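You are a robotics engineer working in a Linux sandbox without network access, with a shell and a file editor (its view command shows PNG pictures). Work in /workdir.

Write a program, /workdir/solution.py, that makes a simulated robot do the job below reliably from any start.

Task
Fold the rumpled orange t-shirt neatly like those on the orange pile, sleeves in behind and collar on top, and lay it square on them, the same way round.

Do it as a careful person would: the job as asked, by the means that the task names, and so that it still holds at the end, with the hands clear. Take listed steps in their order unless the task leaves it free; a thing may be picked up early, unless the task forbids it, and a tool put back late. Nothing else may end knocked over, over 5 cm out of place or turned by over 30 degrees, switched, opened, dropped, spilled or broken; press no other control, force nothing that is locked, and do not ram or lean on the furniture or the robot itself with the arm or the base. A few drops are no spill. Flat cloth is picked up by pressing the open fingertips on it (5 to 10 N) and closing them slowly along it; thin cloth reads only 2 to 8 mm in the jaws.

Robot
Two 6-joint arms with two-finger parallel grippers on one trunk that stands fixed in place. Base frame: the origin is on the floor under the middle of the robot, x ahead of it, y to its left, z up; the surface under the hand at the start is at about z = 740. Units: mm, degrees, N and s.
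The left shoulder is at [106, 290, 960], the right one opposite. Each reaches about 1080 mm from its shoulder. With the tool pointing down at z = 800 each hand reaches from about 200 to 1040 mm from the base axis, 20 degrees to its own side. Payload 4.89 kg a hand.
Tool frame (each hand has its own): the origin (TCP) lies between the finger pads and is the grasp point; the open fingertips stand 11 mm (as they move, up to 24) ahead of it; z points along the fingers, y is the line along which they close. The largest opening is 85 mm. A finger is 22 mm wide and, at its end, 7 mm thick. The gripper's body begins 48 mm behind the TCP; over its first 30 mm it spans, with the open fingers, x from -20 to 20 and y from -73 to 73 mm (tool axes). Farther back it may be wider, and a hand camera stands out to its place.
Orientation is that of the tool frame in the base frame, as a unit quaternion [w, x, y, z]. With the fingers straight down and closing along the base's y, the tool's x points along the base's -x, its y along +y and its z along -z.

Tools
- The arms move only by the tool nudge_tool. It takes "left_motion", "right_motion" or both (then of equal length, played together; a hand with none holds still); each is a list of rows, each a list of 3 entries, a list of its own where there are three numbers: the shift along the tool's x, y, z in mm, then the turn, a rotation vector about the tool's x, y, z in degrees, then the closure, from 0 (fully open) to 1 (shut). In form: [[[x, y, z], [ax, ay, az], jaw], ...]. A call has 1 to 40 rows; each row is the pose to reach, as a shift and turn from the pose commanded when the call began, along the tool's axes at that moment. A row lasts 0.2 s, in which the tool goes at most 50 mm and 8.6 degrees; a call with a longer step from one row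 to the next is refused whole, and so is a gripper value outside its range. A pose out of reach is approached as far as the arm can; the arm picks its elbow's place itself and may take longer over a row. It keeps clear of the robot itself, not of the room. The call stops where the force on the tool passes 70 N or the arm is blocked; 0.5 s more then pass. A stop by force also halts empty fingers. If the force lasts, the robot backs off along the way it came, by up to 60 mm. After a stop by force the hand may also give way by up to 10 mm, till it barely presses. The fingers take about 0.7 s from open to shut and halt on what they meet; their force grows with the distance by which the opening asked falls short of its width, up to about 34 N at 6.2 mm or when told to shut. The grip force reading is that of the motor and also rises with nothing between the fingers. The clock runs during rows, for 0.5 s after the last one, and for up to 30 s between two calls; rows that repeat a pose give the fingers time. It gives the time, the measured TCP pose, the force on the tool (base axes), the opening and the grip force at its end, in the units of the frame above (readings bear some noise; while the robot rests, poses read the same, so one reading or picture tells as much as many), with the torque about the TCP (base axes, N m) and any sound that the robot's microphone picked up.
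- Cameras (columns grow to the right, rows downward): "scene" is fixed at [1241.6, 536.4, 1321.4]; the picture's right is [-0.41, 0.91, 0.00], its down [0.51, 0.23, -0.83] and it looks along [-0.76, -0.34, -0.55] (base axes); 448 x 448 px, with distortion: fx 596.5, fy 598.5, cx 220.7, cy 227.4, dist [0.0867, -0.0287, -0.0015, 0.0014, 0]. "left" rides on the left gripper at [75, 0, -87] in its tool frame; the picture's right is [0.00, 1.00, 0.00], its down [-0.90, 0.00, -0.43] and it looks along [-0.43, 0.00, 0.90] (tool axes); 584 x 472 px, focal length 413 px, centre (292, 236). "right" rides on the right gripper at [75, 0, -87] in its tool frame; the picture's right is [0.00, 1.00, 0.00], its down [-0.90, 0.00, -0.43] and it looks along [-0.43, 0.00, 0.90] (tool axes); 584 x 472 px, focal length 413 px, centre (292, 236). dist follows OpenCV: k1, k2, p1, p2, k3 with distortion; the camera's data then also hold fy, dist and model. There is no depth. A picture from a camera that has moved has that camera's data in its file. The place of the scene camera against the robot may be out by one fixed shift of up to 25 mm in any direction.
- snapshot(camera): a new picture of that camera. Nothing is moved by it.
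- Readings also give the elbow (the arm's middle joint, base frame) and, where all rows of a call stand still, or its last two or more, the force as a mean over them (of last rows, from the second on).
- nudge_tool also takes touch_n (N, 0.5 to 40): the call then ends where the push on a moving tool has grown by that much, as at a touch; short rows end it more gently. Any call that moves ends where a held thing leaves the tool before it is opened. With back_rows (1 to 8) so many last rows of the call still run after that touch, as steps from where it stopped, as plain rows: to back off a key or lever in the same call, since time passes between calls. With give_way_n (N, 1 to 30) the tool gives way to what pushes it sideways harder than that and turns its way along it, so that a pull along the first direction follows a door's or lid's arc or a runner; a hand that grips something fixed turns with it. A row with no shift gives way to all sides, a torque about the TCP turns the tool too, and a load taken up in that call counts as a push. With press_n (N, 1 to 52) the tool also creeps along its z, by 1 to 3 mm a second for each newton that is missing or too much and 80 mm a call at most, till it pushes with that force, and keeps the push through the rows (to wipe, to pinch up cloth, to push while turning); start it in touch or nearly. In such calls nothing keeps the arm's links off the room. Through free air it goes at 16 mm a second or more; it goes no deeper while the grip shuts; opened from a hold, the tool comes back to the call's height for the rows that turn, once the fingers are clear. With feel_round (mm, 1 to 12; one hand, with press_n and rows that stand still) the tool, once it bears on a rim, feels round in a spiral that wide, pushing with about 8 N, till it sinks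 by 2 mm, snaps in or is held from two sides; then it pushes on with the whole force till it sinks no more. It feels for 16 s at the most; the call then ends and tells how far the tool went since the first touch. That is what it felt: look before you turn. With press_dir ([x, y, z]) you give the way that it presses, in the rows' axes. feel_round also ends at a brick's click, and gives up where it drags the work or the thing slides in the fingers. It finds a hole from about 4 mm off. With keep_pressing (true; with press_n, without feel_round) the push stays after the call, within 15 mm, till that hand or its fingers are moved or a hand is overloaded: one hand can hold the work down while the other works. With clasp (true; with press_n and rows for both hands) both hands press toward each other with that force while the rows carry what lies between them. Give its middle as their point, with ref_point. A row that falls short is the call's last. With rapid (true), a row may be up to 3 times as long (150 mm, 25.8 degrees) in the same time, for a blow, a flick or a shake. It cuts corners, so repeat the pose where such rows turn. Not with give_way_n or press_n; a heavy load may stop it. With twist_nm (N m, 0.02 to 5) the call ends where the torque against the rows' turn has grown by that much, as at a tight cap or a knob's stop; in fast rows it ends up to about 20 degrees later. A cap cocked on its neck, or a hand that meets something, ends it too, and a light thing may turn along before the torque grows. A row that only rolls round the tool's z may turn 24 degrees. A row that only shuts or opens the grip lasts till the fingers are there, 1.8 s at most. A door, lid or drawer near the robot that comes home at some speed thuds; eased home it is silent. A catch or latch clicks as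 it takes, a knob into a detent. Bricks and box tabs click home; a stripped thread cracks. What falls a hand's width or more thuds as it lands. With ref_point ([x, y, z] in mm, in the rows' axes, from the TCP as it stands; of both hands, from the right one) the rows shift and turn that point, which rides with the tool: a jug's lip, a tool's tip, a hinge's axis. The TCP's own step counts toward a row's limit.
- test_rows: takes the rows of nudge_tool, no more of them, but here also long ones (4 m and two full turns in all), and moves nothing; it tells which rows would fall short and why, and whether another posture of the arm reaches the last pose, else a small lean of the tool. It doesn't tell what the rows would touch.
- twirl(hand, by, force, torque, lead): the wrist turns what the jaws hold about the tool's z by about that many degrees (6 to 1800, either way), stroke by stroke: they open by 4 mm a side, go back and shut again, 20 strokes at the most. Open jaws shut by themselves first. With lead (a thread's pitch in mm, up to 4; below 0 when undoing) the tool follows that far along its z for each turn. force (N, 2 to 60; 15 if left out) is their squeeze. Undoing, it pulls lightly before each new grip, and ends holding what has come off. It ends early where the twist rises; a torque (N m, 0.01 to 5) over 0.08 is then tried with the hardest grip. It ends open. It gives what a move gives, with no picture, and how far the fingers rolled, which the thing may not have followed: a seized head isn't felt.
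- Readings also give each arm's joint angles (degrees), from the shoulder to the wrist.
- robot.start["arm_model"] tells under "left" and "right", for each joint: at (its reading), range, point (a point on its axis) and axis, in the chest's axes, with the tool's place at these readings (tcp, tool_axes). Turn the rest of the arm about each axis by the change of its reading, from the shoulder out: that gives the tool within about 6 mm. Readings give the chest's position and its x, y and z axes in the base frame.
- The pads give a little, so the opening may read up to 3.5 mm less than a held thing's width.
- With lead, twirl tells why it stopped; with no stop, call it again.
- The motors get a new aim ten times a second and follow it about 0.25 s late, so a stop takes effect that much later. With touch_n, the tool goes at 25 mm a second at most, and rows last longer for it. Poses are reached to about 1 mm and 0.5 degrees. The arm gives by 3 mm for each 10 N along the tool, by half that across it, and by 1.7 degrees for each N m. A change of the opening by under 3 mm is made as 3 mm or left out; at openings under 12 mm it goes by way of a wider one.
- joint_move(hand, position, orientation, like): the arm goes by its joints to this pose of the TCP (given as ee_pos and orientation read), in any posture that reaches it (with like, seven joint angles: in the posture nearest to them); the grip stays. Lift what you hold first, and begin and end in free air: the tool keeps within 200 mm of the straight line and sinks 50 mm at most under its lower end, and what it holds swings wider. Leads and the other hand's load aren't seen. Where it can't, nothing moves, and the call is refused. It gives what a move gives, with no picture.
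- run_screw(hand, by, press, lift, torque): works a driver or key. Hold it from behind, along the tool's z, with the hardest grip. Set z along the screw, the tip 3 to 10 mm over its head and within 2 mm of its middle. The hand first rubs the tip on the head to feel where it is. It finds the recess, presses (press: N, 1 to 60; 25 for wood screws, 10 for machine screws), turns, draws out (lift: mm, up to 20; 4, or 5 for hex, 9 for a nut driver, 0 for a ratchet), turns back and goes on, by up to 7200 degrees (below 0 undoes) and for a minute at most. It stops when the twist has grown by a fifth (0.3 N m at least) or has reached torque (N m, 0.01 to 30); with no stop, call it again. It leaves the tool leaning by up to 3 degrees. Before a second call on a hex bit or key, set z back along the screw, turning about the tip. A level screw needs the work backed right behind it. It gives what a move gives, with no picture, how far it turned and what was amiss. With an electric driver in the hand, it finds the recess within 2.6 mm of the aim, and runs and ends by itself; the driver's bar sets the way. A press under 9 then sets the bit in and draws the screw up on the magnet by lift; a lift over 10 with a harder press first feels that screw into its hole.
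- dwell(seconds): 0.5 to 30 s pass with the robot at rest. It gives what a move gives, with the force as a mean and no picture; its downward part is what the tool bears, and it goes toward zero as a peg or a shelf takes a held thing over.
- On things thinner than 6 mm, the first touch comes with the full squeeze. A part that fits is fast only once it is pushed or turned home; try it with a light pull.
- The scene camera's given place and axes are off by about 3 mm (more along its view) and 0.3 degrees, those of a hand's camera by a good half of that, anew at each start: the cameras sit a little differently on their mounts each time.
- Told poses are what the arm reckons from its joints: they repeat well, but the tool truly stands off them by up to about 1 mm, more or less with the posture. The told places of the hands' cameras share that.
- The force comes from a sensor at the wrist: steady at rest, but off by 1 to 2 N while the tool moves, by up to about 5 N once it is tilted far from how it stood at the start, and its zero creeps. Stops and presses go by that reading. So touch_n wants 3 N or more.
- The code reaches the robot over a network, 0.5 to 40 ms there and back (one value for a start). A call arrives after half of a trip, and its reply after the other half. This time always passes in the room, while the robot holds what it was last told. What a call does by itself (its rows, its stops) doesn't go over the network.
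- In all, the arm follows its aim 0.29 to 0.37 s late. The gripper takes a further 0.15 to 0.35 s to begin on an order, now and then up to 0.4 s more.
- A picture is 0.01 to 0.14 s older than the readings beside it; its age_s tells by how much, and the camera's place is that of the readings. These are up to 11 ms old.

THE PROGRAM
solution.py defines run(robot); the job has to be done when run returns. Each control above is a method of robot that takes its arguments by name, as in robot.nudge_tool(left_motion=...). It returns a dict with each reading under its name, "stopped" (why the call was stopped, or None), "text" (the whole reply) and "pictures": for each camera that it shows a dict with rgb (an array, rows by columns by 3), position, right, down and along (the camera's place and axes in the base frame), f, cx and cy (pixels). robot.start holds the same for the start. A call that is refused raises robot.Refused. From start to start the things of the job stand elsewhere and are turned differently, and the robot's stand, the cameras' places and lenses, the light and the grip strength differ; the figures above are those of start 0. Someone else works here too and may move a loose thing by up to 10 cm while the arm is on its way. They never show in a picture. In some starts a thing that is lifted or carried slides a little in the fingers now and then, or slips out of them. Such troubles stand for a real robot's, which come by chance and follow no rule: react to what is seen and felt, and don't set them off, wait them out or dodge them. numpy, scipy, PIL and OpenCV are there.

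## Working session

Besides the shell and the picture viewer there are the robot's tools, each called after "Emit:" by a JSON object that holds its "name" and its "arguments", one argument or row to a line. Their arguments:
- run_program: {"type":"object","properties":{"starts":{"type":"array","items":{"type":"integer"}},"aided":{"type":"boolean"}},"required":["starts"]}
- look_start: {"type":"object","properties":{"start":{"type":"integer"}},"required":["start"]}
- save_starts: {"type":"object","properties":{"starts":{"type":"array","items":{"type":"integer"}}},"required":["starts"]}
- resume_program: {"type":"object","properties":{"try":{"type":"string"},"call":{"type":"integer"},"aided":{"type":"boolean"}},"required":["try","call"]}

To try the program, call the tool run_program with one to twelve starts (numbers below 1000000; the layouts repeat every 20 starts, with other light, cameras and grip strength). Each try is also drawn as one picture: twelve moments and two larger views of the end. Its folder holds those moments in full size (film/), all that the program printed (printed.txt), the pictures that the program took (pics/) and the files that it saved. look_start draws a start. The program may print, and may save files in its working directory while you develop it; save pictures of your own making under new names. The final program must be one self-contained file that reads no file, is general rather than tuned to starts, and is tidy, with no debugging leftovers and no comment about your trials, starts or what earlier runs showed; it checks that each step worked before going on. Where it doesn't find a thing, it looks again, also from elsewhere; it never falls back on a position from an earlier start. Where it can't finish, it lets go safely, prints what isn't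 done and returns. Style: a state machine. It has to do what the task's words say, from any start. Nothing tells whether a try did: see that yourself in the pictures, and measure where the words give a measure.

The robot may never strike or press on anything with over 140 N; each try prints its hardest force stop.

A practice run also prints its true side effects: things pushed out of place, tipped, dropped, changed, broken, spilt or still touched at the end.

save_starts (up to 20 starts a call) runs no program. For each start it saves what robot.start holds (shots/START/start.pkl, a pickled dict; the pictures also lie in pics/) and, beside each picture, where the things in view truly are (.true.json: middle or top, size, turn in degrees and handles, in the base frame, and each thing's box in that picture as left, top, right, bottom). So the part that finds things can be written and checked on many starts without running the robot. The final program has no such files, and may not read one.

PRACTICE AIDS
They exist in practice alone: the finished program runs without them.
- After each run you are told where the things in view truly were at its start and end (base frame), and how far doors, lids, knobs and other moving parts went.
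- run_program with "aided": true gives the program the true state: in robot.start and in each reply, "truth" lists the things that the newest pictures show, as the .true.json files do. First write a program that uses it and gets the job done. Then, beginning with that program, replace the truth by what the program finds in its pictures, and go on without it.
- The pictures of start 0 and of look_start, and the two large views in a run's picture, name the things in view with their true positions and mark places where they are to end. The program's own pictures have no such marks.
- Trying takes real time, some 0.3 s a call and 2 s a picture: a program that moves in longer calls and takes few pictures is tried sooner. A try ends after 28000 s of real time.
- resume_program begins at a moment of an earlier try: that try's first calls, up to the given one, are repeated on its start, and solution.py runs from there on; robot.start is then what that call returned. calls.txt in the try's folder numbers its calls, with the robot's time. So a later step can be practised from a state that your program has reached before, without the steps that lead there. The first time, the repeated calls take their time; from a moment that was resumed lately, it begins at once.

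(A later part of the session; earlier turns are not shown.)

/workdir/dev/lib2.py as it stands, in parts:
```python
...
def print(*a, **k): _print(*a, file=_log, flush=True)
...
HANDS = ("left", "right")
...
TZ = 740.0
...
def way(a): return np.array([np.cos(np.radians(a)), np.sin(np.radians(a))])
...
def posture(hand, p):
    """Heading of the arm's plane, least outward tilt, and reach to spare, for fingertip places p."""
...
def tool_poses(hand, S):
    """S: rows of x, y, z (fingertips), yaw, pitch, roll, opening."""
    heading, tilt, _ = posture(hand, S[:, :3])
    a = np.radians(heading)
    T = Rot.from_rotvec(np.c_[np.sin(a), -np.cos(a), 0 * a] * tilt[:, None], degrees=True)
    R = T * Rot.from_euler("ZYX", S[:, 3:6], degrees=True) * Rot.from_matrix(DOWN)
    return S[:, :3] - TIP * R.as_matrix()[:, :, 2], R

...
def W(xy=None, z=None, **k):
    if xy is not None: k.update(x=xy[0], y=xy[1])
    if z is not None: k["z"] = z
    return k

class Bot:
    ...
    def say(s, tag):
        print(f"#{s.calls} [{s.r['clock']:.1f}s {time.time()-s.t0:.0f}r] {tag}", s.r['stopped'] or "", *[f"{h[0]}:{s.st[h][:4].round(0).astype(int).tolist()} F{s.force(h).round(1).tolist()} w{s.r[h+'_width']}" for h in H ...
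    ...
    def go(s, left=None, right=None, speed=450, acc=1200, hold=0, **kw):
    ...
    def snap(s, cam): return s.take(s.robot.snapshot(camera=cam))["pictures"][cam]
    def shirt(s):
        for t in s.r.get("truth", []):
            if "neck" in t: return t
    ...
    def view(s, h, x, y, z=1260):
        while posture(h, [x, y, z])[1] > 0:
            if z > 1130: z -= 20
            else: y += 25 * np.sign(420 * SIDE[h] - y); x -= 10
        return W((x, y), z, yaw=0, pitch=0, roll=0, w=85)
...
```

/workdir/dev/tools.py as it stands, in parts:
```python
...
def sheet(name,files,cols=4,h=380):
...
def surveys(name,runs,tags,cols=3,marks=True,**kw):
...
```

```bash
cd /workdir/dev; python3 -c "
from tools import *
R=['012_start%d'%k for k in (6,10,17,19,18)]
surveys('s',R,['side','strip'],cols=5,x0=250,x1=950,y0=-250,y1=750,res=2.6)
surveys('o',R,['strip'],cols=3,x0=280,x1=800,y0=-250,y1=720,res=1.5)
surveys('ov0',[R[i] for i in (0,1,2,4)],['end'],cols=2,x0=300,x1=1050,y0=-750,y1=0,res=1.3,z=785)
"; cat ../runs/012_start6/log.txt | cut -c1-220;  cat ../runs/012_start13/log.txt | cut -c1-220; tail -12 ../runs/012_start19/log.txt | cut -c1-220
```

```text
#3 [4.5s 9r] down  l:[440, 74, 745, -34] F[-0.3, 0.4, 0.9] w28.3 r:[450, -400, 1080, 0] F[0.1, 0.4, -0.4] w85.3
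#4 [5.4s 21r] down  l:[440, 74, 743, -34] F[-0.5, 0.6, 1.9] w28.3 r:[450, -400, 1080, 0] F[0.3, 0.4, -0.5] w85.3
#5 [6.2s 34r] down  l:[440, 74, 740, -34] F[-1.0, 0.8, 6.4] w28.3 r:[450, -400, 1080, 0] F[0.1, 0.4, -0.5] w85.3
#6 [9.9s 83r] pinch  l:[440, 74, 741, -34] F[-1.3, -1.0, 7.8] w2.1 r:[450, -400, 1080, 0] F[0.1, 0.4, -0.2] w85.3
#7 [13.2s 128r] hang  l:[480, -20, 1520, -34] F[-1.1, 0.0, 0.1] w2.3 r:[450, -400, 1080, 0] F[-0.2, 0.0, -0.1] w85.3
#8 [16.5s 169r] line  l:[480, 540, 876, -34] F[-0.3, -0.9, 0.2] w2.3 r:[450, -400, 1080, 0] F[0.0, 0.0, -0.3] w85.3
   truth [500, 149, 768] [[469, 548, 875], [448, 201, 748], [533, -129, 744], [460, 122, 741]] [507, -9, 745] 0.25 887.0
tail is 2
#12 [22.1s 231r] down  l:[480, 540, 876, -34] F[0.1, -0.9, -0.2] w2.3 r:[533, -109, 744, 0] F[-0.6, -0.1, 4.4] w39.7
#13 [25.6s 293r] pinch  l:[480, 540, 876, -34] F[0.0, -0.8, 0.2] w2.3 r:[533, -109, 745, 0] F[0.6, 0.4, 3.7] w2.7
dist 664.1876981697268
#14 [29.5s 355r] lifted  l:[815, 582, 1246, -34] F[-0.4, -0.9, 0.1] w2.3 r:[815, -82, 1246, 0] F[-0.4, 0.7, -0.2] w3.1
   d 688 T 0.2
   d 712 T 0.6
   d 736 T 1.5
#18 [35.4s 426r] laid  l:[355, 613, 752, -34] F[0.6, -1.8, 0.0] w2.3 r:[355, -113, 752, 0] F[0.6, 1.1, 0.6] w3.1
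#19 [38.3s 455r] released  l:[355, 613, 824, -34] F[-0.3, 0.3, -0.2] w39.9 r:[355, -113, 824, 0] F[-0.2, 0.2, 0.1] w39.9
#22 [40.4s 462r] survey diag  l:[425, 450, 1260, 0] F[-0.7, 0.0, 0.3] w85.3 r:[425, 50, 1260, 0] F[-0.1, -0.3, -0.3] w85.3
   truth [512, 195, 745] [[348, 608, 743], [628, 256, 742], [350, -139, 752], [811, 345, 752]] [692, -4, 742] 0.68 769.0
#26 [44.9s 476r] down  l:[350, 587, 745, -40] F[-0.5, -0.6, -0.1] w29.6 r:[751, 124, 745, 140] F[-0.3, 0.1, 0.4] w29.6
#27 [45.8s 486r] down  l:[350, 587, 743, -40] F[0.3, -0.8, 0.4] w29.6 r:[751, 124, 743, 140] F[-0.4, -0.4, 1.6] w29.6
#28 [46.6s 494r] down  l:[350, 587, 740, -40] F[-0.3, -0.4, 2.8] w29.6 r:[751, 124, 740, 140] F[-0.6, -0.7, 4.7] w29.6
#29 [47.5s 503r] down  l:[350, 587, 738, -40] F[-1.1, -0.8, 9.6] w30.0 r:[751, 124, 740, 140] F[-0.5, -0.4, 4.8] w29.6
#30 [51.8s 565r] pinch  l:[351, 587, 739, -40] F[-0.6, -2.9, 20.9] w3.6 r:[751, 124, 740, 140] F[0.4, 0.7, 3.2] w2.3
side 612.1342663174479
yaw {'left': np.float64(-80.88236543714805), 'right': np.float64(99.11763456285195)}
#31 [55.1s 621r] side hang  l:[350, 576, 1330, -81] F[-0.3, -1.0, -0.8] w3.6 r:[350, -40, 1330, 99] F[0.0, 0.5, -1.1] w2.3
   truth [351, 206, 1125] [[348, 594, 1333], [333, 527, 896], [355, -12, 832], [372, 68, 1139]] [355, -90, 1205] 0.11 1353.0
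#33 [58.4s 677r] side laid  l:[780, 576, 752, -81] F[-1.0, -0.8, 0.7] w3.6 r:[780, -40, 752, 99] F[-0.5, 0.6, 0.0] w2.3
#34 [61.2s 712r] released  l:[780, 576, 824, -81] F[0.0, -0.3, 0.1] w39.7 r:[780, -40, 752, 99] F[-0.4, 0.3, -0.1] w2.3
   truth [585, 206, 746] [[793, 591, 744], [362, 531, 742], [319, -7, 741], [616, 70, 741]] [660, -95, 746] 0.79 775.0
#39 [66.4s 781r] down  l:[689, 565, 745, -81] F[-0.3, -0.3, 0.5] w29.6 r:[780, -40, 752, 99] F[-0.5, 0.3, -0.3] w2.3
#40 [67.3s 790r] down  l:[689, 565, 743, -81] F[0.2, 0.0, 0.9] w29.6 r:[780, -40, 752, 99] F[-0.5, 0.3, 0.1] w2.3
#41 [68.1s 798r] down  l:[689, 565, 740, -81] F[-0.1, -0.5, 3.8] w30.0 r:[780, -40, 752, 99] F[-0.5, 0.2, 0.0] w2.3
#42 [71.8s 837r] pinch  l:[689, 565, 740, -81] F[-1.0, -0.4, 4.9] w2.1 r:[780, -40, 752, 99] F[-0.5, 0.2, -0.1] w2.3
line A 611.4942575503762
#43 [75.1s 879r] A hang  l:[605, 575, 1300, -90] F[-0.3, -0.6, -0.3] w2.1 r:[605, -40, 1300, 91] F[-0.4, 0.7, -0.9] w2.3
   truth [612, 207, 1089] [[627, 559, 1176], [647, 495, 964], [615, 59, 813], [630, 27, 1097]] [605, -73, 1172] 0.17 1313.0
#45 [77.6s 915r] B laid  l:[380, 575, 1020, -90] F[-0.5, -0.3, 0.9] w2.1 r:[380, -40, 1020, 91] F[0.0, 0.3, -0.5] w2.3
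   truth [427, 208, 838] [[408, 559, 898], [527, 521, 744], [545, 64, 741], [413, 28, 819]] [390, -78, 895] 0.38 1033.0
#47 [80.1s 950r] A laid  l:[650, 575, 754, -90] F[-0.8, -0.8, 0.0] w2.1 r:[650, -40, 754, 91] F[-0.5, 0.4, -0.1] w2.3
#48 [82.9s 975r] released  l:[670, 575, 826, -90] F[-1.0, 0.2, -0.2] w39.9 r:[670, -40, 826, 91] F[0.1, 0.1, -0.7] w40.3
#51 [85.2s 981r] survey strip  l:[400, 468, 1260, 0] F[-0.7, -0.1, 0.2] w85.3 r:[400, 68, 1260, 0] F[-0.2, 0.1, -0.2] w85.3
   truth [517, 208, 751] [[531, 562, 742], [527, 520, 741], [548, 64, 744], [488, 29, 748]] [524, -91, 742] 0.48 784.0
#55 [88.6s 993r] down  l:[645, 267, 751, 0] F[-0.4, -0.9, 0.1] w35.3 r:[395, 267, 751, 0] F[-0.4, 0.0, 0.2] w35.3
#56 [89.4s 1006r] down  l:[645, 267, 748, 0] F[-0.3, -1.1, 0.3] w35.3 r:[395, 267, 748, 0] F[0.1, 0.3, 0.3] w35.3
#57 [90.3s 1016r] down  l:[645, 267, 746, 0] F[-0.4, -0.6, 0.1] w35.3 r:[395, 267, 746, 0] F[-0.3, 0.4, 0.6] w35.3
#58 [91.1s 1027r] down  l:[645, 267, 743, 0] F[-1.1, -1.4, 0.4] w35.3 r:[395, 267, 743, 0] F[-0.2, 0.3, 0.3] w35.3
#59 [92.0s 1040r] down  l:[645, 267, 741, 0] F[-1.3, -0.5, 1.6] w35.3 r:[395, 267, 741, 0] F[-0.3, -0.7, 3.1] w35.3
#60 [92.9s 1055r] down  l:[645, 267, 738, 0] F[-1.6, -0.5, 5.2] w35.3 r:[395, 267, 741, 0] F[-0.1, -0.6, 3.0] w35.3
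#61 [101.1s 1207r] pinch  l:[645, 267, 739, 0] F[0.0, -1.1, 6.2] w2.7 r:[395, 267, 741, 0] F[-0.9, -1.0, 4.2] w2.7
k 0.36
#62 [103.5s 1279r] half hang  l:[647, 267, 1190, 0] F[-1.2, -0.4, -0.7] w2.7 r:[393, 267, 1190, 0] F[-0.5, 0.1, -0.7] w2.7
   truth [510, 265, 994] [[656, 290, 864], [322, 287, 873], [446, 271, 921], [612, 280, 919]] [513, 211, 798] 0.12 1203.0
#64 [109.0s 1372r] over pile  l:[971, -124, 1190, 113] F[-0.6, 0.8, 1.3] w2.7 r:[1069, -358, 1190, 113] F[1.1, -0.2, -0.1] w2.3
   truth [1025, -243, 998] [[954, -94, 877], [1102, -426, 871], [1042, -309, 926], [971, -140, 931]] [1077, -220, 803] 0.12 1209.0
#66 [113.7s 1453r] on pile  l:[613, -172, 793, 78] F[0.0, -0.4, 0.7] w2.7 r:[560, -420, 793, 78] F[1.6, 0.6, 0.0] w2.3
#67 [117.0s 1486r] released  l:[593, -167, 865, 78] F[0.5, -0.2, -0.4] w39.7 r:[541, -416, 865, 78] F[-0.1, 0.0, -0.1] w40.3
   truth [778, -305, 788] [[863, -140, 742], [857, -524, 766], [831, -377, 791], [859, -191, 757]] [936, -304, 791] 0.37 848.0
#3 [4.7s 12r] down  l:[511, 4, 745, -38] F[0.0, -0.1, 0.3] w28.1 r:[450, -400, 1080, 0] F[0.1, 0.4, 0.1] w85.2
#4 [5.5s 22r] down  l:[511, 4, 743, -38] F[-0.2, 0.5, 2.4] w28.1 r:[450, -400, 1080, 0] F[0.1, 0.4, -0.1] w85.2
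#5 [13.5s 121r] pinch  l:[512, 4, 742, -38] F[-0.9, 0.3, 5.3] w5.2 r:[450, -400, 1080, 0] F[0.1, 0.3, -0.1] w85.2
#6 [16.8s 153r] hang  l:[480, -80, 1520, -38] F[-1.1, 1.1, -4.1] w0.0 r:[450, -400, 1080, 0] F[-0.1, 0.2, 0.0] w85.2
#6 [16.8s 153r] abort  l:[480, -80, 1520, -38] F[-1.1, 1.1, -4.1] w0.0 r:[450, -400, 1080, 0] F[-0.1, 0.2, 0.0] w85.2
   truth [548, 292, 748] [[589, 644, 745], [434, 654, 742], [615, 149, 745], [516, 91, 746]] [540, -12, 742] 0.52 770.0
   ! left hand out of reach, approached as far as the arm can row 5 (row 5: the arm would meet the other arm; short by 93.0 mm and 0.0 degrees)
   ! right hand out of reach, approached as far as the arm can row 5 (row 5: the arm would meet the other arm; short by 91.0 mm and 0.0 degrees)
   ! right hand out of reach, approached as far as the arm can row 4 (row 4: the arm would meet the other arm; short by 3.0 mm and 0.0 degrees)
#60 [101.2s 1139r] down  l:[587, 375, 805, 0] F[0.0, -0.6, 0.2] w34.8 r:[436, 277, 809, 0] F[-0.2, -0.2, 0.5] w34.8
#61 [102.0s 1141r] down  l:[587, 375, 803, 0] F[-0.4, -0.9, 0.0] w34.8 r:[436, 277, 807, 0] F[-0.5, -0.1, -0.2] w34.8
#62 [102.8s 1142r] down  l:[587, 375, 800, 0] F[-0.6, -0.6, -0.2] w34.8 r:[436, 277, 804, 0] F[0.0, 0.9, -0.3] w34.8
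#63 [103.6s 1143r] down  l:[587, 375, 798, 0] F[0.1, -0.6, -0.3] w34.8 r:[436, 277, 802, 0] F[-0.3, 1.0, 0.3] w34.8
#64 [104.5s 1144r] down  l:[587, 375, 795, 0] F[0.0, -0.2, -0.3] w34.8 r:[436, 277, 799, 0] F[-1.2, 0.4, 0.1] w34.8
#65 [105.3s 1145r] down  l:[587, 375, 793, 0] F[0.1, -1.0, -0.1] w34.8 r:[436, 277, 797, 0] F[-0.1, 0.1, 0.5] w34.8
#67 [108.7s 1149r] pinch  l:[587, 375, 789, 0] F[-0.4, -0.8, -0.5] w0.0 r:[436, 277, 794, 0] F[-0.3, 0.2, -0.1] w0.0
#67 [108.7s 1149r] abort  l:[587, 375, 789, 0] F[-0.4, -0.8, -0.5] w0.0 r:[436, 277, 794, 0] F[-0.3, 0.2, -0.1] w0.0
```

View /workdir/pics/o.png

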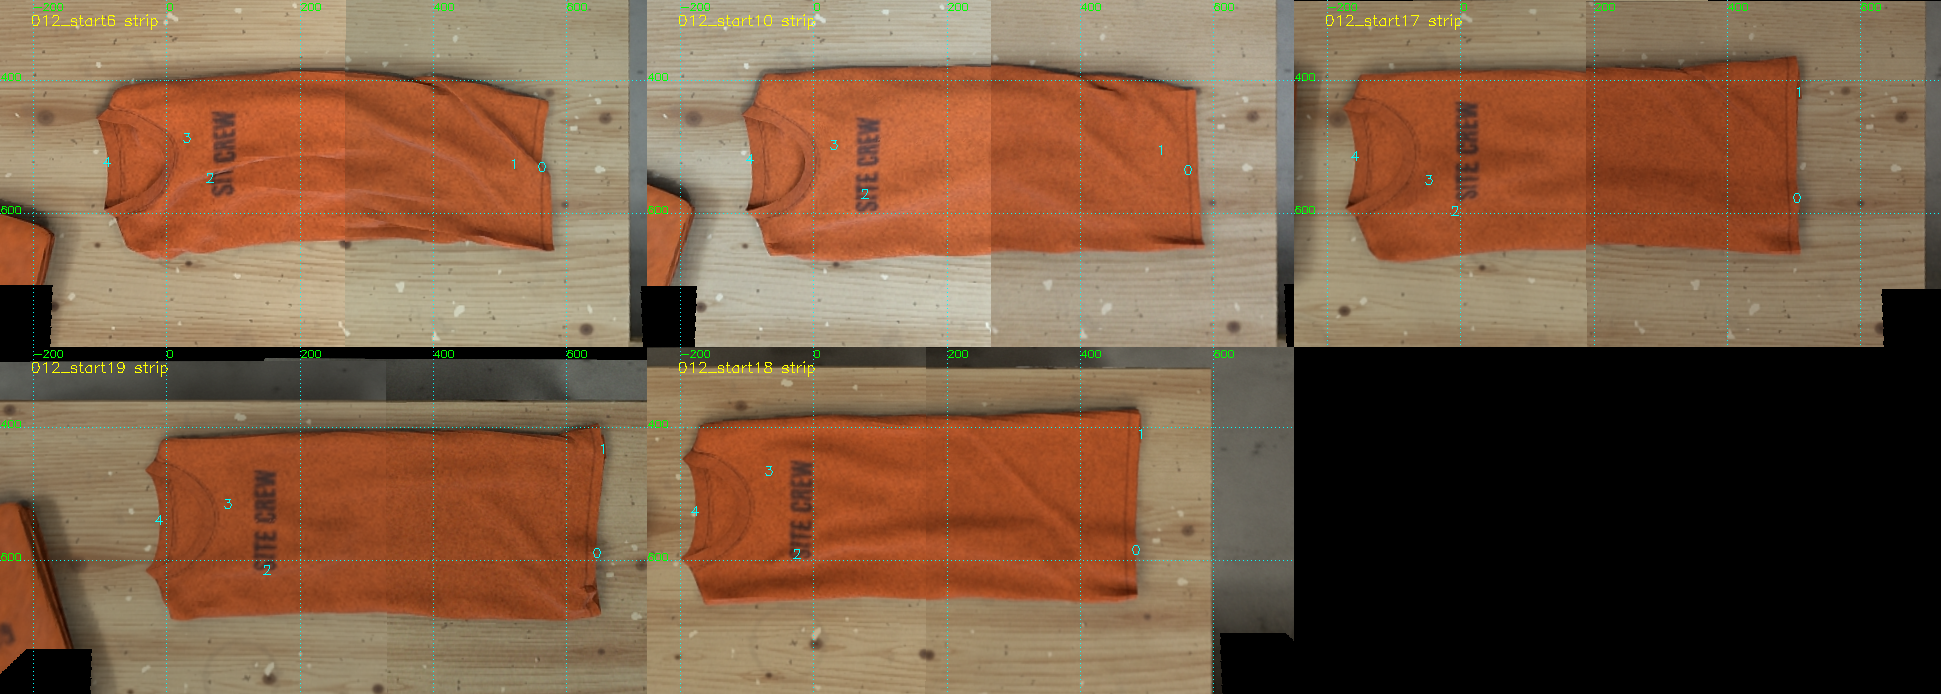

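View /workdir/pics/ov0.png

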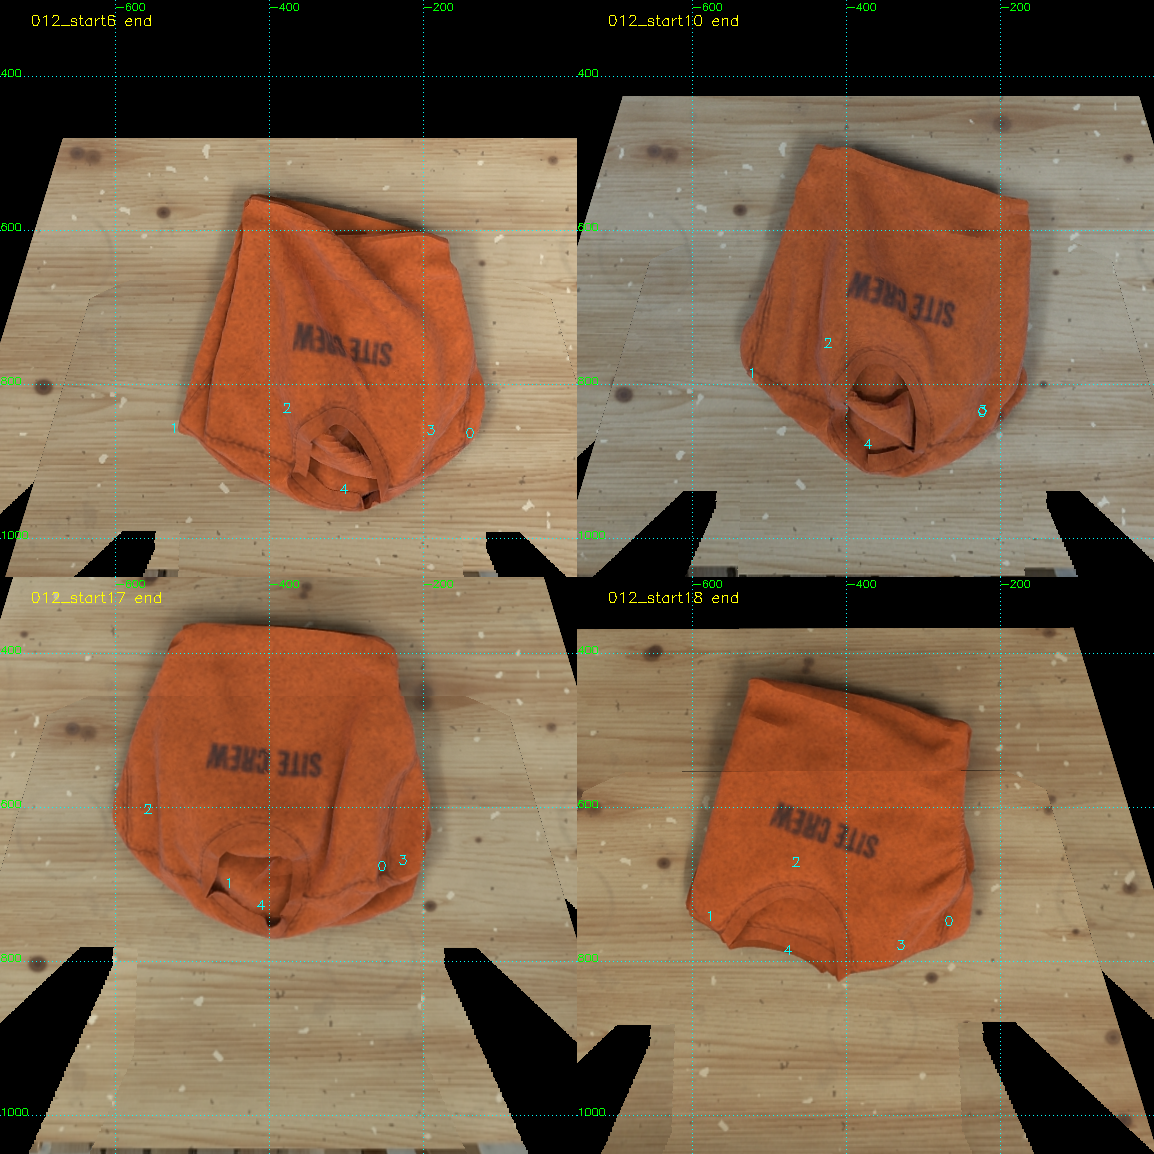

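```bash
cd /workdir/dev; for k in 10 17 18; do echo $k; grep -A40 "A laid" ../runs/012_start$k/log.txt | cut -c1-200; done; ls ../runs/012_start18/pics | grep png | tr '\n' ' '; python3 -c "
from tools import *
F=[]
for k in (17,18): F+=sorted(glob.glob('/workdir/runs/012_start%d/pics/*scene.png'%k))[-5:]
sheet('ov1',F,cols=5,h=330)"
```

```text
10
#43 [79.9s 984r] A laid  l:[650, 581, 754, -90] F[0.3, 0.0, 0.6] w2.4 r:[650, -50, 754, 91] F[-0.9, 0.9, 0.7] w4.0
#44 [82.5s 1005r] released  l:[670, 581, 826, -90] F[0.2, 0.1, 0.0] w40.4 r:[670, -50, 826, 91] F[0.0, 0.0, -0.2] w40.0
#47 [84.8s 1010r] survey strip  l:[400, 466, 1260, 0] F[0.9, 0.2, 0.7] w85.2 r:[400, 66, 1260, 0] F[-0.3, 0.0, 0.1] w84.8
   truth [513, 205, 750] [[535, 561, 742], [506, 520, 742], [572, 76, 748], [498, 30, 745]] [519, -97, 742] 0.53 779.0
#51 [88.1s 1022r] down  l:[645, 257, 749, 0] F[0.0, -0.1, 0.8] w50.4 r:[395, 257, 749, 0] F[-0.5, -0.5, -0.1] w50.0
#52 [89.0s 1034r] down  l:[645, 257, 746, 0] F[0.5, 0.2, 0.7] w50.4 r:[395, 257, 746, 0] F[-0.6, -0.2, 0.7] w50.0
#53 [89.8s 1046r] down  l:[645, 257, 744, 0] F[0.2, 0.5, 0.6] w50.4 r:[395, 257, 744, 0] F[-0.1, -0.7, 0.7] w50.0
#54 [90.7s 1059r] down  l:[645, 257, 741, 0] F[0.1, 0.3, 1.1] w50.4 r:[395, 257, 741, 0] F[-0.2, -0.1, 1.0] w50.0
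#55 [91.5s 1071r] down  l:[645, 257, 739, 0] F[0.2, 0.2, 3.3] w50.4 r:[395, 257, 739, 0] F[-0.1, -0.1, 2.1] w50.0
#56 [95.4s 1132r] pinch  l:[645, 257, 741, 0] F[-0.1, -0.3, 5.9] w4.0 r:[395, 257, 741, 0] F[-0.9, 0.0, 3.9] w4.0
k 0.3
#57 [98.0s 1186r] half hang  l:[647, 257, 1190, 0] F[0.3, -0.1, -0.4] w4.0 r:[393, 257, 1190, 0] F[-0.2, -0.4, -1.7] w3.6
   truth [505, 253, 1011] [[607, 288, 865], [366, 303, 875], [446, 254, 944], [616, 264, 920]] [492, 201, 819] 0.11 1211.0
#59 [103.2s 1278r] over pile  l:[934, -180, 1190, 104] F[3.1, 0.2, -1.9] w3.6 r:[995, -426, 1190, 104] F[0.0, -0.1, 0.2] w3.6
   truth [974, -313, 1006] [[903, -204, 873], [973, -505, 878], [981, -406, 940], [942, -198, 929]] [1048, -301, 828] 0.13 1207.0
#61 [107.7s 1361r] on pile  l:[571, -181, 793, 74] F[1.0, 0.1, 1.1] w3.2 r:[500, -425, 793, 74] F[1.3, 0.0, -0.3] w3.6
#62 [110.6s 1399r] released  l:[552, -176, 865, 74] F[-0.2, 0.0, 0.4] w40.4 r:[481, -419, 865, 74] F[-0.6, 0.3, 0.0] w40.8
   truth [716, -337, 790] [[836, -224, 747], [785, -523, 781], [747, -424, 790], [833, -223, 772]] [878, -372, 809] 0.36 836.0
17
#46 [79.0s 979r] A laid  l:[650, 499, 754, -90] F[-0.9, -0.5, -0.1] w4.1 r:[650, -125, 754, 91] F[-1.1, 0.2, 1.1] w2.7
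#47 [81.8s 1008r] released  l:[670, 499, 826, -90] F[-0.6, -0.3, -0.3] w40.1 r:[670, -125, 826, 91] F[-0.4, 0.2, 0.2] w39.4
#50 [84.1s 1014r] survey strip  l:[400, 387, 1260, 0] F[0.1, 0.2, -0.5] w85.3 r:[400, -13, 1260, 0] F[-0.3, -0.3, 0.2] w85.3
   truth [524, 148, 749] [[578, 503, 742], [419, 507, 742], [597, -9, 743], [550, -48, 748]] [515, -159, 742] 0.52 774.0
#54 [87.4s 1026r] down  l:[645, 182, 751, 0] F[-0.2, 0.2, 0.2] w34.7 r:[395, 182, 751, 0] F[-0.4, 0.0, 0.9] w35.4
#55 [88.2s 1039r] down  l:[645, 182, 748, 0] F[-0.3, -0.2, 0.9] w34.7 r:[395, 182, 748, 0] F[-0.4, 0.0, 0.9] w35.4
#56 [89.1s 1052r] down  l:[645, 182, 746, 0] F[-0.1, 0.0, 0.9] w35.4 r:[395, 182, 746, 0] F[-0.6, 0.0, 1.2] w35.4
#57 [89.9s 1066r] down  l:[645, 182, 743, 0] F[-0.4, -0.5, 2.2] w35.4 r:[395, 182, 743, 0] F[-0.3, 0.1, 2.7] w35.4
#58 [98.0s 1202r] pinch  l:[645, 182, 743, 0] F[-0.6, 0.5, 3.4] w2.4 r:[395, 182, 743, 0] F[0.3, -0.5, 3.3] w2.0
k 0.0
#59 [100.4s 1256r] half hang  l:[647, 182, 1190, 0] F[-0.3, 0.2, -1.6] w2.4 r:[393, 182, 1190, 0] F[0.0, 0.1, -0.6] w2.0
   truth [521, 182, 997] [[695, 212, 860], [415, 217, 851], [332, 195, 902], [655, 187, 897]] [509, 119, 806] 0.14 1201.0
#61 [105.1s 1311r] over pile  l:[788, -274, 1190, 87] F[1.1, -0.2, 0.0] w2.4 r:[775, -527, 1190, 87] F[-0.6, 0.4, -0.4] w2.0
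   truth [785, -402, 981] [[744, -239, 860], [728, -462, 856], [758, -581, 903], [816, -240, 906]] [856, -429, 813] 0.13 1204.0
#63 [109.0s 1386r] on pile  l:[379, -252, 793, 87] F[0.9, -0.4, -0.1] w2.0 r:[366, -506, 793, 87] F[0.9, -0.2, 0.5] w2.0
#64 [111.8s 1426r] released  l:[359, -251, 865, 87] F[-0.2, -0.2, -0.4] w40.1 r:[346, -505, 865, 87] F[-0.6, -0.2, 0.2] w40.1
   truth [582, -388, 784] [[676, -254, 743], [699, -453, 781], [602, -558, 741], [668, -227, 757]] [727, -411, 800] 0.41 826.0
18
#53 [88.5s 1030r] A laid  l:[650, 477, 754, -90] F[-0.7, -0.8, 0.7] w2.7 r:[650, -140, 754, 89] F[-0.3, -0.7, 0.5] w3.1
#54 [91.3s 1064r] released  l:[670, 477, 826, -90] F[0.0, -0.1, -0.3] w40.8 r:[670, -140, 826, 89] F[-0.3, -0.6, 0.8] w40.1
#57 [93.6s 1070r] survey strip  l:[400, 369, 1260, 0] F[-0.4, -1.2, 0.9] w85.3 r:[400, -31, 1260, 0] F[0.0, 0.4, 0.6] w84.7
   truth [524, 128, 747] [[585, 483, 742], [411, 490, 741], [591, -26, 741], [467, -68, 745]] [526, -179, 742] 0.53 767.0
   ! right hand out of reach, approached as far as the arm can row 5 (row 5: the arm would meet the other arm; short by 7.0 mm and 0.0 degrees)
#61 [96.8s 1082r] down  l:[605, 180, 749, 0] F[0.0, -0.5, 1.0] w49.6 r:[418, 151, 749, 0] F[-0.2, 0.7, 1.2] w49.6
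#62 [97.7s 1095r] down  l:[605, 180, 746, 0] F[-0.7, -0.4, 1.7] w49.6 r:[418, 151, 746, 0] F[0.0, 0.7, 0.6] w49.6
#63 [98.6s 1109r] down  l:[605, 180, 744, 0] F[-1.2, -0.4, 1.7] w49.6 r:[418, 151, 744, 0] F[0.2, 0.0, 0.1] w49.6
#64 [99.5s 1121r] down  l:[605, 180, 741, 0] F[-1.6, 0.0, 4.0] w50.0 r:[418, 151, 741, 0] F[0.3, 0.3, 2.0] w49.6
#65 [100.3s 1134r] down  l:[605, 180, 741, 0] F[-1.1, 0.0, 4.0] w50.0 r:[418, 151, 739, 0] F[-0.5, -0.7, 5.4] w50.0
#66 [103.6s 1219r] pinch  l:[605, 180, 744, 0] F[0.2, 0.0, 3.8] w7.5 r:[418, 151, 742, 0] F[0.8, 0.6, 8.0] w7.1
k 0.36
   ! left hand out of reach, approached as far as the arm can row 3 (row 3: the arm would meet the other arm; short by 25.0 mm and 0.0 degrees)
#67 [104.9s 1260r] half hang  l:[610, 177, 855, 0] F[-0.6, -0.9, -0.9] w6.8 r:[418, 156, 878, 0] F[0.9, 0.1, -0.5] w7.1
   truth [516, 142, 776] [[581, 402, 742], [425, 420, 742], [573, 43, 741], [447, 6, 745]] [501, -108, 742] 0.41 898.0
#69 [110.8s 1373r] over pile  l:[874, -259, 1190, 111] F[1.3, -2.1, -2.0] w5.4 r:[946, -450, 1190, 111] F[0.3, 0.5, -0.3] w6.5
   truth [919, -351, 1030] [[878, -255, 875], [953, -506, 864], [929, -410, 952], [894, -322, 890]] [956, -396, 861] 0.09 1214.0
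#71 [115.1s 1457r] on pile  l:[500, -295, 793, 76] F[0.9, -2.6, 3.1] w3.7 r:[450, -493, 793, 76] F[1.7, 1.4, 2.7] w6.1
#72 [118.0s 1492r] released  l:[480, -290, 865, 76] F[-0.5, -0.4, -0.1] w40.5 r:[431, -488, 865, 76] F[0.0, 0.3, 0.0] w40.1
   truth [619, -397, 787] [[748, -267, 755], [741, -578, 791], [671, -466, 788], [779, -330, 774]] [786, -477, 781] 0.34 812.0
000_left.png 000_right.png 000_scene.png 012_right.png 034_left.png 035_right.png 038_left.png 039_right.png 046_scene.png 051_left.png 053_left.png 061_scene.png 063_scene.png 068_left.png 069_right.png 071_left.png 072_right.png 082_scene.png 085_scene.png 090_right.png 092_right.png 
```

View /workdir/pics/ov1.png

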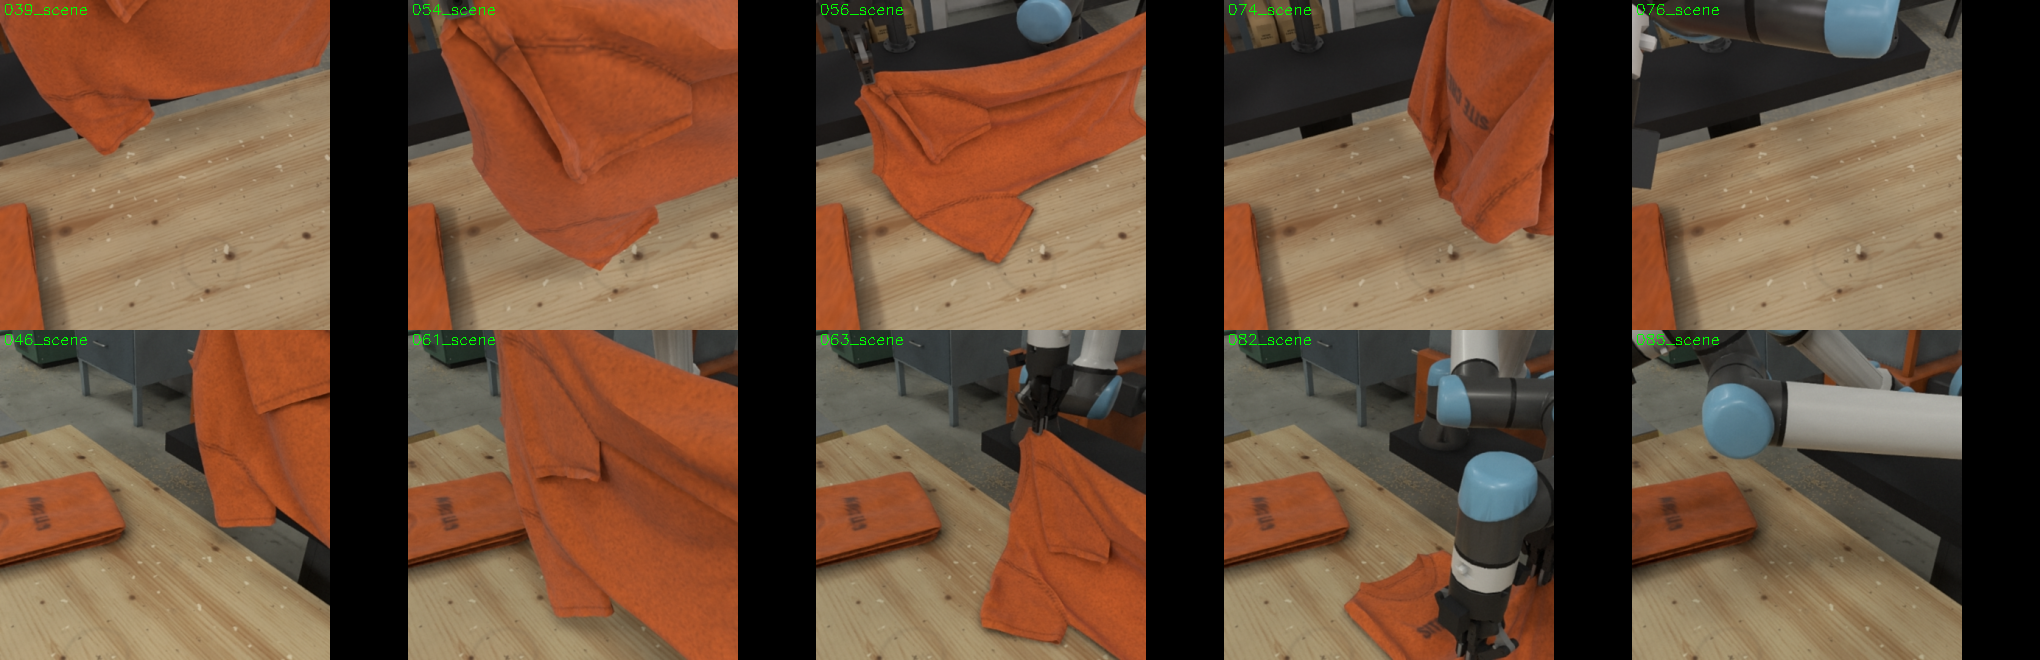

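```bash
cd /workdir/dev; python3 -c "
from tools import *
R=['012_start%d'%k for k in (6,10,17,19,18)]
surveys('s',R,['side'],cols=3,x0=200,x1=950,y0=-250,y1=750,res=1.6)
"; grep -h -A2 "side laid" ../runs/012_start*/log.txt | grep truth; grep -h -A3 "side laid" ../runs/012_start*/log.txt | grep -v truth| cut -c1-160 | head -5;  grep -h -A1 "A hang" ../runs/012_start*/log.txt | cut -c1-160
```

```text
   truth [587, 201, 745] [[795, 591, 742], [348, 524, 742], [307, 6, 749], [620, 77, 741]] [655, -107, 742] 0.82 764.0
   truth [584, 125, 746] [[794, 509, 746], [363, 451, 742], [335, -70, 741], [665, -15, 741]] [650, -178, 744] 0.8 773.0
   truth [604, 100, 745] [[801, 490, 748], [375, 413, 744], [339, -111, 748], [619, -30, 741]] [685, -200, 742] 0.78 768.0
   truth [653, 266, 746] [[858, 647, 742], [421, 587, 742], [384, 53, 744], [683, 132, 741]] [729, -36, 742] 0.79 774.0
   truth [585, 206, 746] [[793, 591, 744], [362, 531, 742], [319, -7, 741], [616, 70, 741]] [660, -95, 746] 0.79 775.0
#29 [57.5s 695r] side laid  l:[780, 572, 752, -81] F[-0.2, -0.6, 0.7] w3.2 r:[780, -50, 752, 99] F[-1.3, -0.3, 0.9] w4.0
#30 [60.4s 733r] released  l:[780, 572, 824, -81] F[0.8, 0.1, 0.5] w40.4 r:[780, -50, 752, 99] F[-1.3, -0.4, 0.1] w4.0
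#35 [65.6s 803r] down  l:[691, 565, 745, -81] F[0.6, 0.2, 1.0] w30.4 r:[780, -50, 752, 99] F[-1.1, -0.4, -0.2] w4.0
--
#32 [57.1s 668r] side laid  l:[780, 497, 752, -81] F[-1.4, 0.4, 0.2] w4.1 r:[780, -125, 752, 99] F[-0.7, 0.3, 1.0] w2.7
#39 [74.2s 910r] A hang  l:[635, 581, 1300, -90] F[0.3, -0.6, -0.7] w2.4 r:[635, -50, 1300, 91] F[-0.4, 0.3, -1.2] w4.0
   truth [641, 204, 1091] [[653, 563, 1175], [689, 503, 963], [634, 68, 819], [669, 28, 1098]] [622, -84, 1166] 0.17 1311.0
--
#42 [73.5s 889r] A hang  l:[635, 499, 1300, -90] F[-0.5, -0.5, -1.0] w3.7 r:[635, -125, 1300, 91] F[-0.5, 0.4, -0.6] w2.7
   truth [638, 150, 1115] [[651, 507, 1179], [652, 512, 961], [639, -13, 809], [665, -52, 1109]] [608, -139, 1165] 0.12 1314.0
--
#49 [83.1s 951r] A hang  l:[620, 477, 1300, -90] F[0.2, -1.3, -0.4] w2.7 r:[620, -140, 1300, 89] F[0.2, 1.1, -0.4] w3.1
   truth [623, 129, 1123] [[642, 489, 1179], [612, 493, 975], [633, -33, 818], [637, -68, 1084]] [618, -175, 1175] 0.11 1311.0
--
#48 [87.4s 1013r] A hang  l:[640, 634, 1300, -90] F[0.3, -1.1, -1.1] w1.7 r:[640, 20, 1300, 92] F[0.2, 1.0, -0.6] w3.1
   truth [641, 293, 1119] [[661, 649, 1165], [639, 661, 985], [637, 134, 813], [668, 87, 1095]] [645, -7, 1168] 0.14 1315.0
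--
#43 [75.1s 879r] A hang  l:[605, 575, 1300, -90] F[-0.3, -0.6, -0.3] w2.1 r:[605, -40, 1300, 91] F[-0.4, 0.7, -0.9] w2.3
   truth [612, 207, 1089] [[627, 559, 1176], [647, 495, 964], [615, 59, 813], [630, 27, 1097]] [605, -73, 1172] 0.17 1313.0
```

View /workdir/pics/s.png

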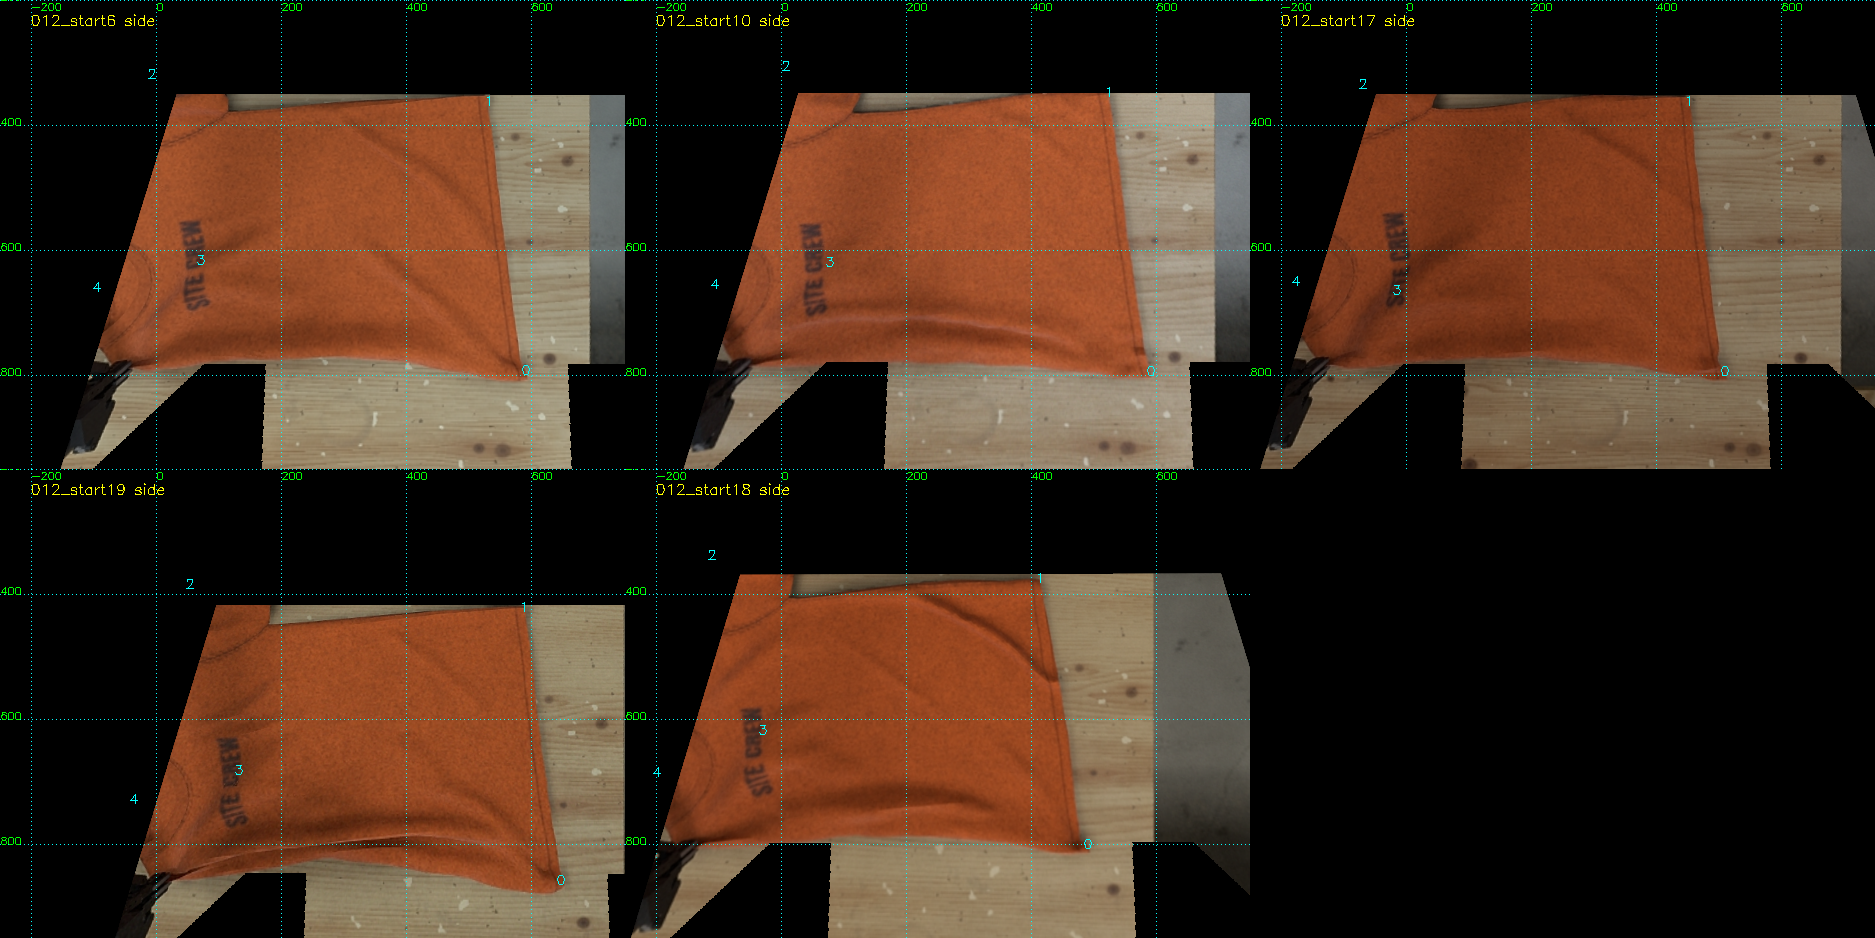

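```bash
cd /workdir/dev; cat > e5.py <<'EOF'
PILES = {0:(722,-2,-98),1:(835,-235,-90),3:(567,-387,-79),4:(825,-280,-90),5:(763,-268,-81),6:(755,-335,-103),7:(700,-374,-106),8:(640,-387,-68),9:(730,-335,-70),10:(701,-354,-107),11:(845,-300,-90),12:(667,-287,-71),13:(592,-372,-95),17:(545,-388,-93),18:(642,-439,-105),19:(711,-283,-72)}
def rows_of(b, h, S):
    S = np.array(S, float); p, R = tool_poses(h, S); p0, R0 = b.cmd[h]
    d, t = R0.inv().apply(p - p0), (R0.inv() * R).as_rotvec(degrees=True)
    return [[d[i].tolist(), t[i].tolist(), 1.0] for i in range(len(S))]
def job(b):
    y = b.shirt()["centre"][1]
    if abs(y + 75) < 5:
        for k, (cx, cy, yaw) in PILES.items():
            A, B = way(yaw + 90), way(yaw + 180); c = np.array([cx, cy])
            for ly, ry in ((0, 180), (0, 0)):
                S = {h: [] for h in HANDS}
                for t, z in ((300, 520), (63, 520), (0, 430), (-70, 360), (-130, 286), (-70, 240), (0, 160), (70, 80), (133, 14)):
                    for h, s, yw in (("left", -170, ly), ("right", 125, ry)):
                        S[h].append([*(c + s * A + t * B), 779 + z, yaw + 90 + yw, 0, 0, 0])
                r = b.robot.test_rows(left_motion=rows_of(b, "left", S["left"]), right_motion=rows_of(b, "right", S["right"]))
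                print(k, ly, ry, [int(posture(h, np.array(S[h])[:, :3])[2].min()) for h in HANDS], r["text"][:420].replace("\n", " | "))
        print(r.keys())
        return
    b.go(right=b.view("right", 520, -600 if y > -300 else -800), hold=1); pickle.dump(([b.snap("right")], None), open("survey_p0.pkl", "wb"))
    P = lambda: [(t["centre"], t["yaw"]) for t in b.r["truth"] if "yaw" in t]
    print(P()); (cx, cy, _), yaw = P()[0]
    A, B = way(yaw + 90), way(yaw + 180); c = np.array([cx + 8, cy])
    b.go(right=[W(c - 200 * B, 900, yaw=yaw, w=85), W(z=TZ + 8 + 13)]); b.say("beside")
    for t in (-160, -140, -110, -60):
        b.go(right=W(c + t * B), speed=60); b.say("push")
    b.go(right=[W(c - 90 * B), W(z=900), b.view("right", cx - 170, cy)], hold=1); pickle.dump(([b.snap("right")], None), open("survey_p1.pkl", "wb")); print(P())
EOF
cat lib2.py e5.py > ../solution.py
```

```text
(no output)
```

Emit:
{"name": "run_program", "arguments": {
  "starts": [13,14,2,16],
  "aided": true
}}

```text
start 13: the program ran to its end; ended at 0 s after 32 calls; force stops 0; side effects: none; picture: runs/013_start13/film.png
truly, at the start (base frame, mm): orange t-shirt middle [614.0, -75.0, 781.0], its own corners (two of the hem, then the upper outer ends) [[501.0, 12.0, 742.0], [621.0, -58.0, 741.0], [507.0, -119.0, 743.0], [576.0, 22.0, 741.0]], the middle of its top edge [743.0, -132.0, 749.0], 13% lying open; folded orange t-shirt middle [592.0, -372.0, 769.0], turned -95.0 degrees; folded orange t-shirt middle [608.0, -386.0, 749.0], turned -97.0 degrees
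truly, at the end (base frame, mm): orange t-shirt middle [614.0, -75.0, 781.0], its own corners (two of the hem, then the upper outer ends) [[501.0, 12.0, 742.0], [621.0, -58.0, 741.0], [507.0, -119.0, 743.0], [576.0, 22.0, 741.0]], the middle of its top edge [743.0, -132.0, 749.0], 13% lying open; folded orange t-shirt middle [592.0, -372.0, 769.0], turned -95.0 degrees; folded orange t-shirt middle [608.0, -386.0, 749.0], turned -97.0 degrees
sim 0.0 real 55

start 14: the program crashed; ended at 2 s after 2 calls; force stops 0; side effects: none; picture: runs/013_start14/film.png
truly, at the start (base frame, mm): orange t-shirt middle [669.0, -439.0, 781.0], its own corners (two of the hem, then the upper outer ends) [[543.0, -371.0, 742.0], [672.0, -421.0, 741.0], [570.0, -498.0, 743.0], [615.0, -348.0, 741.0]], the middle of its top edge [805.0, -473.0, 749.0], 13% lying open
truly, at the end (base frame, mm): orange t-shirt middle [669.0, -439.0, 781.0], its own corners (two of the hem, then the upper outer ends) [[543.0, -371.0, 742.0], [672.0, -421.0, 741.0], [570.0, -498.0, 743.0], [615.0, -348.0, 741.0]], the middle of its top edge [805.0, -473.0, 749.0], 13% lying open
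Traceback (most recent call last):
  File "solution.py", line 175, in run
    try: job(b)
         ~~~^^^
  File "solution.py", line 205, in job
    print(P()); (cx, cy, _), yaw = P()[0]
                                   ~~~^^^
IndexError: list index out of range

start 2: the program crashed; ended at 2 s after 2 calls; force stops 0; side effects: none; picture: runs/013_start2/film.png
truly, at the start (base frame, mm): orange t-shirt middle [692.0, -400.0, 781.0], its own corners (two of the hem, then the upper outer ends) [[550.0, -415.0, 742.0], [685.0, -383.0, 741.0], [645.0, -505.0, 743.0], [597.0, -355.0, 741.0]], the middle of its top edge [824.0, -351.0, 749.0], 13% lying open
truly, at the end (base frame, mm): orange t-shirt middle [692.0, -400.0, 781.0], its own corners (two of the hem, then the upper outer ends) [[550.0, -415.0, 742.0], [685.0, -383.0, 741.0], [645.0, -505.0, 743.0], [597.0, -355.0, 741.0]], the middle of its top edge [824.0, -351.0, 749.0], 13% lying open
Traceback (most recent call last):
  File "solution.py", line 175, in run
    try: job(b)
         ~~~^^^
  File "solution.py", line 205, in job
    print(P()); (cx, cy, _), yaw = P()[0]
                                   ~~~^^^
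IndexError: list index out of range

start 16: the program crashed; ended at 2 s after 2 calls; force stops 0; side effects: none; picture: runs/013_start16/film.png
truly, at the start (base frame, mm): orange t-shirt middle [751.0, 0.0, 781.0], its own corners (two of the hem, then the upper outer ends) [[610.0, 17.0, 742.0], [748.0, 18.0, 741.0], [682.0, -92.0, 743.0], [668.0, 64.0, 741.0]], the middle of its top edge [891.0, 18.0, 749.0], 13% lying open
truly, at the end (base frame, mm): orange t-shirt middle [751.0, 0.0, 781.0], its own corners (two of the hem, then the upper outer ends) [[610.0, 17.0, 742.0], [748.0, 18.0, 741.0], [682.0, -92.0, 743.0], [668.0, 64.0, 741.0]], the middle of its top edge [891.0, 18.0, 749.0], 13% lying open
Traceback (most recent call last):
  File "solution.py", line 175, in run
    try: job(b)
         ~~~^^^
  File "solution.py", line 205, in job
    print(P()); (cx, cy, _), yaw = P()[0]
                                   ~~~^^^
IndexError: list index out of range
```

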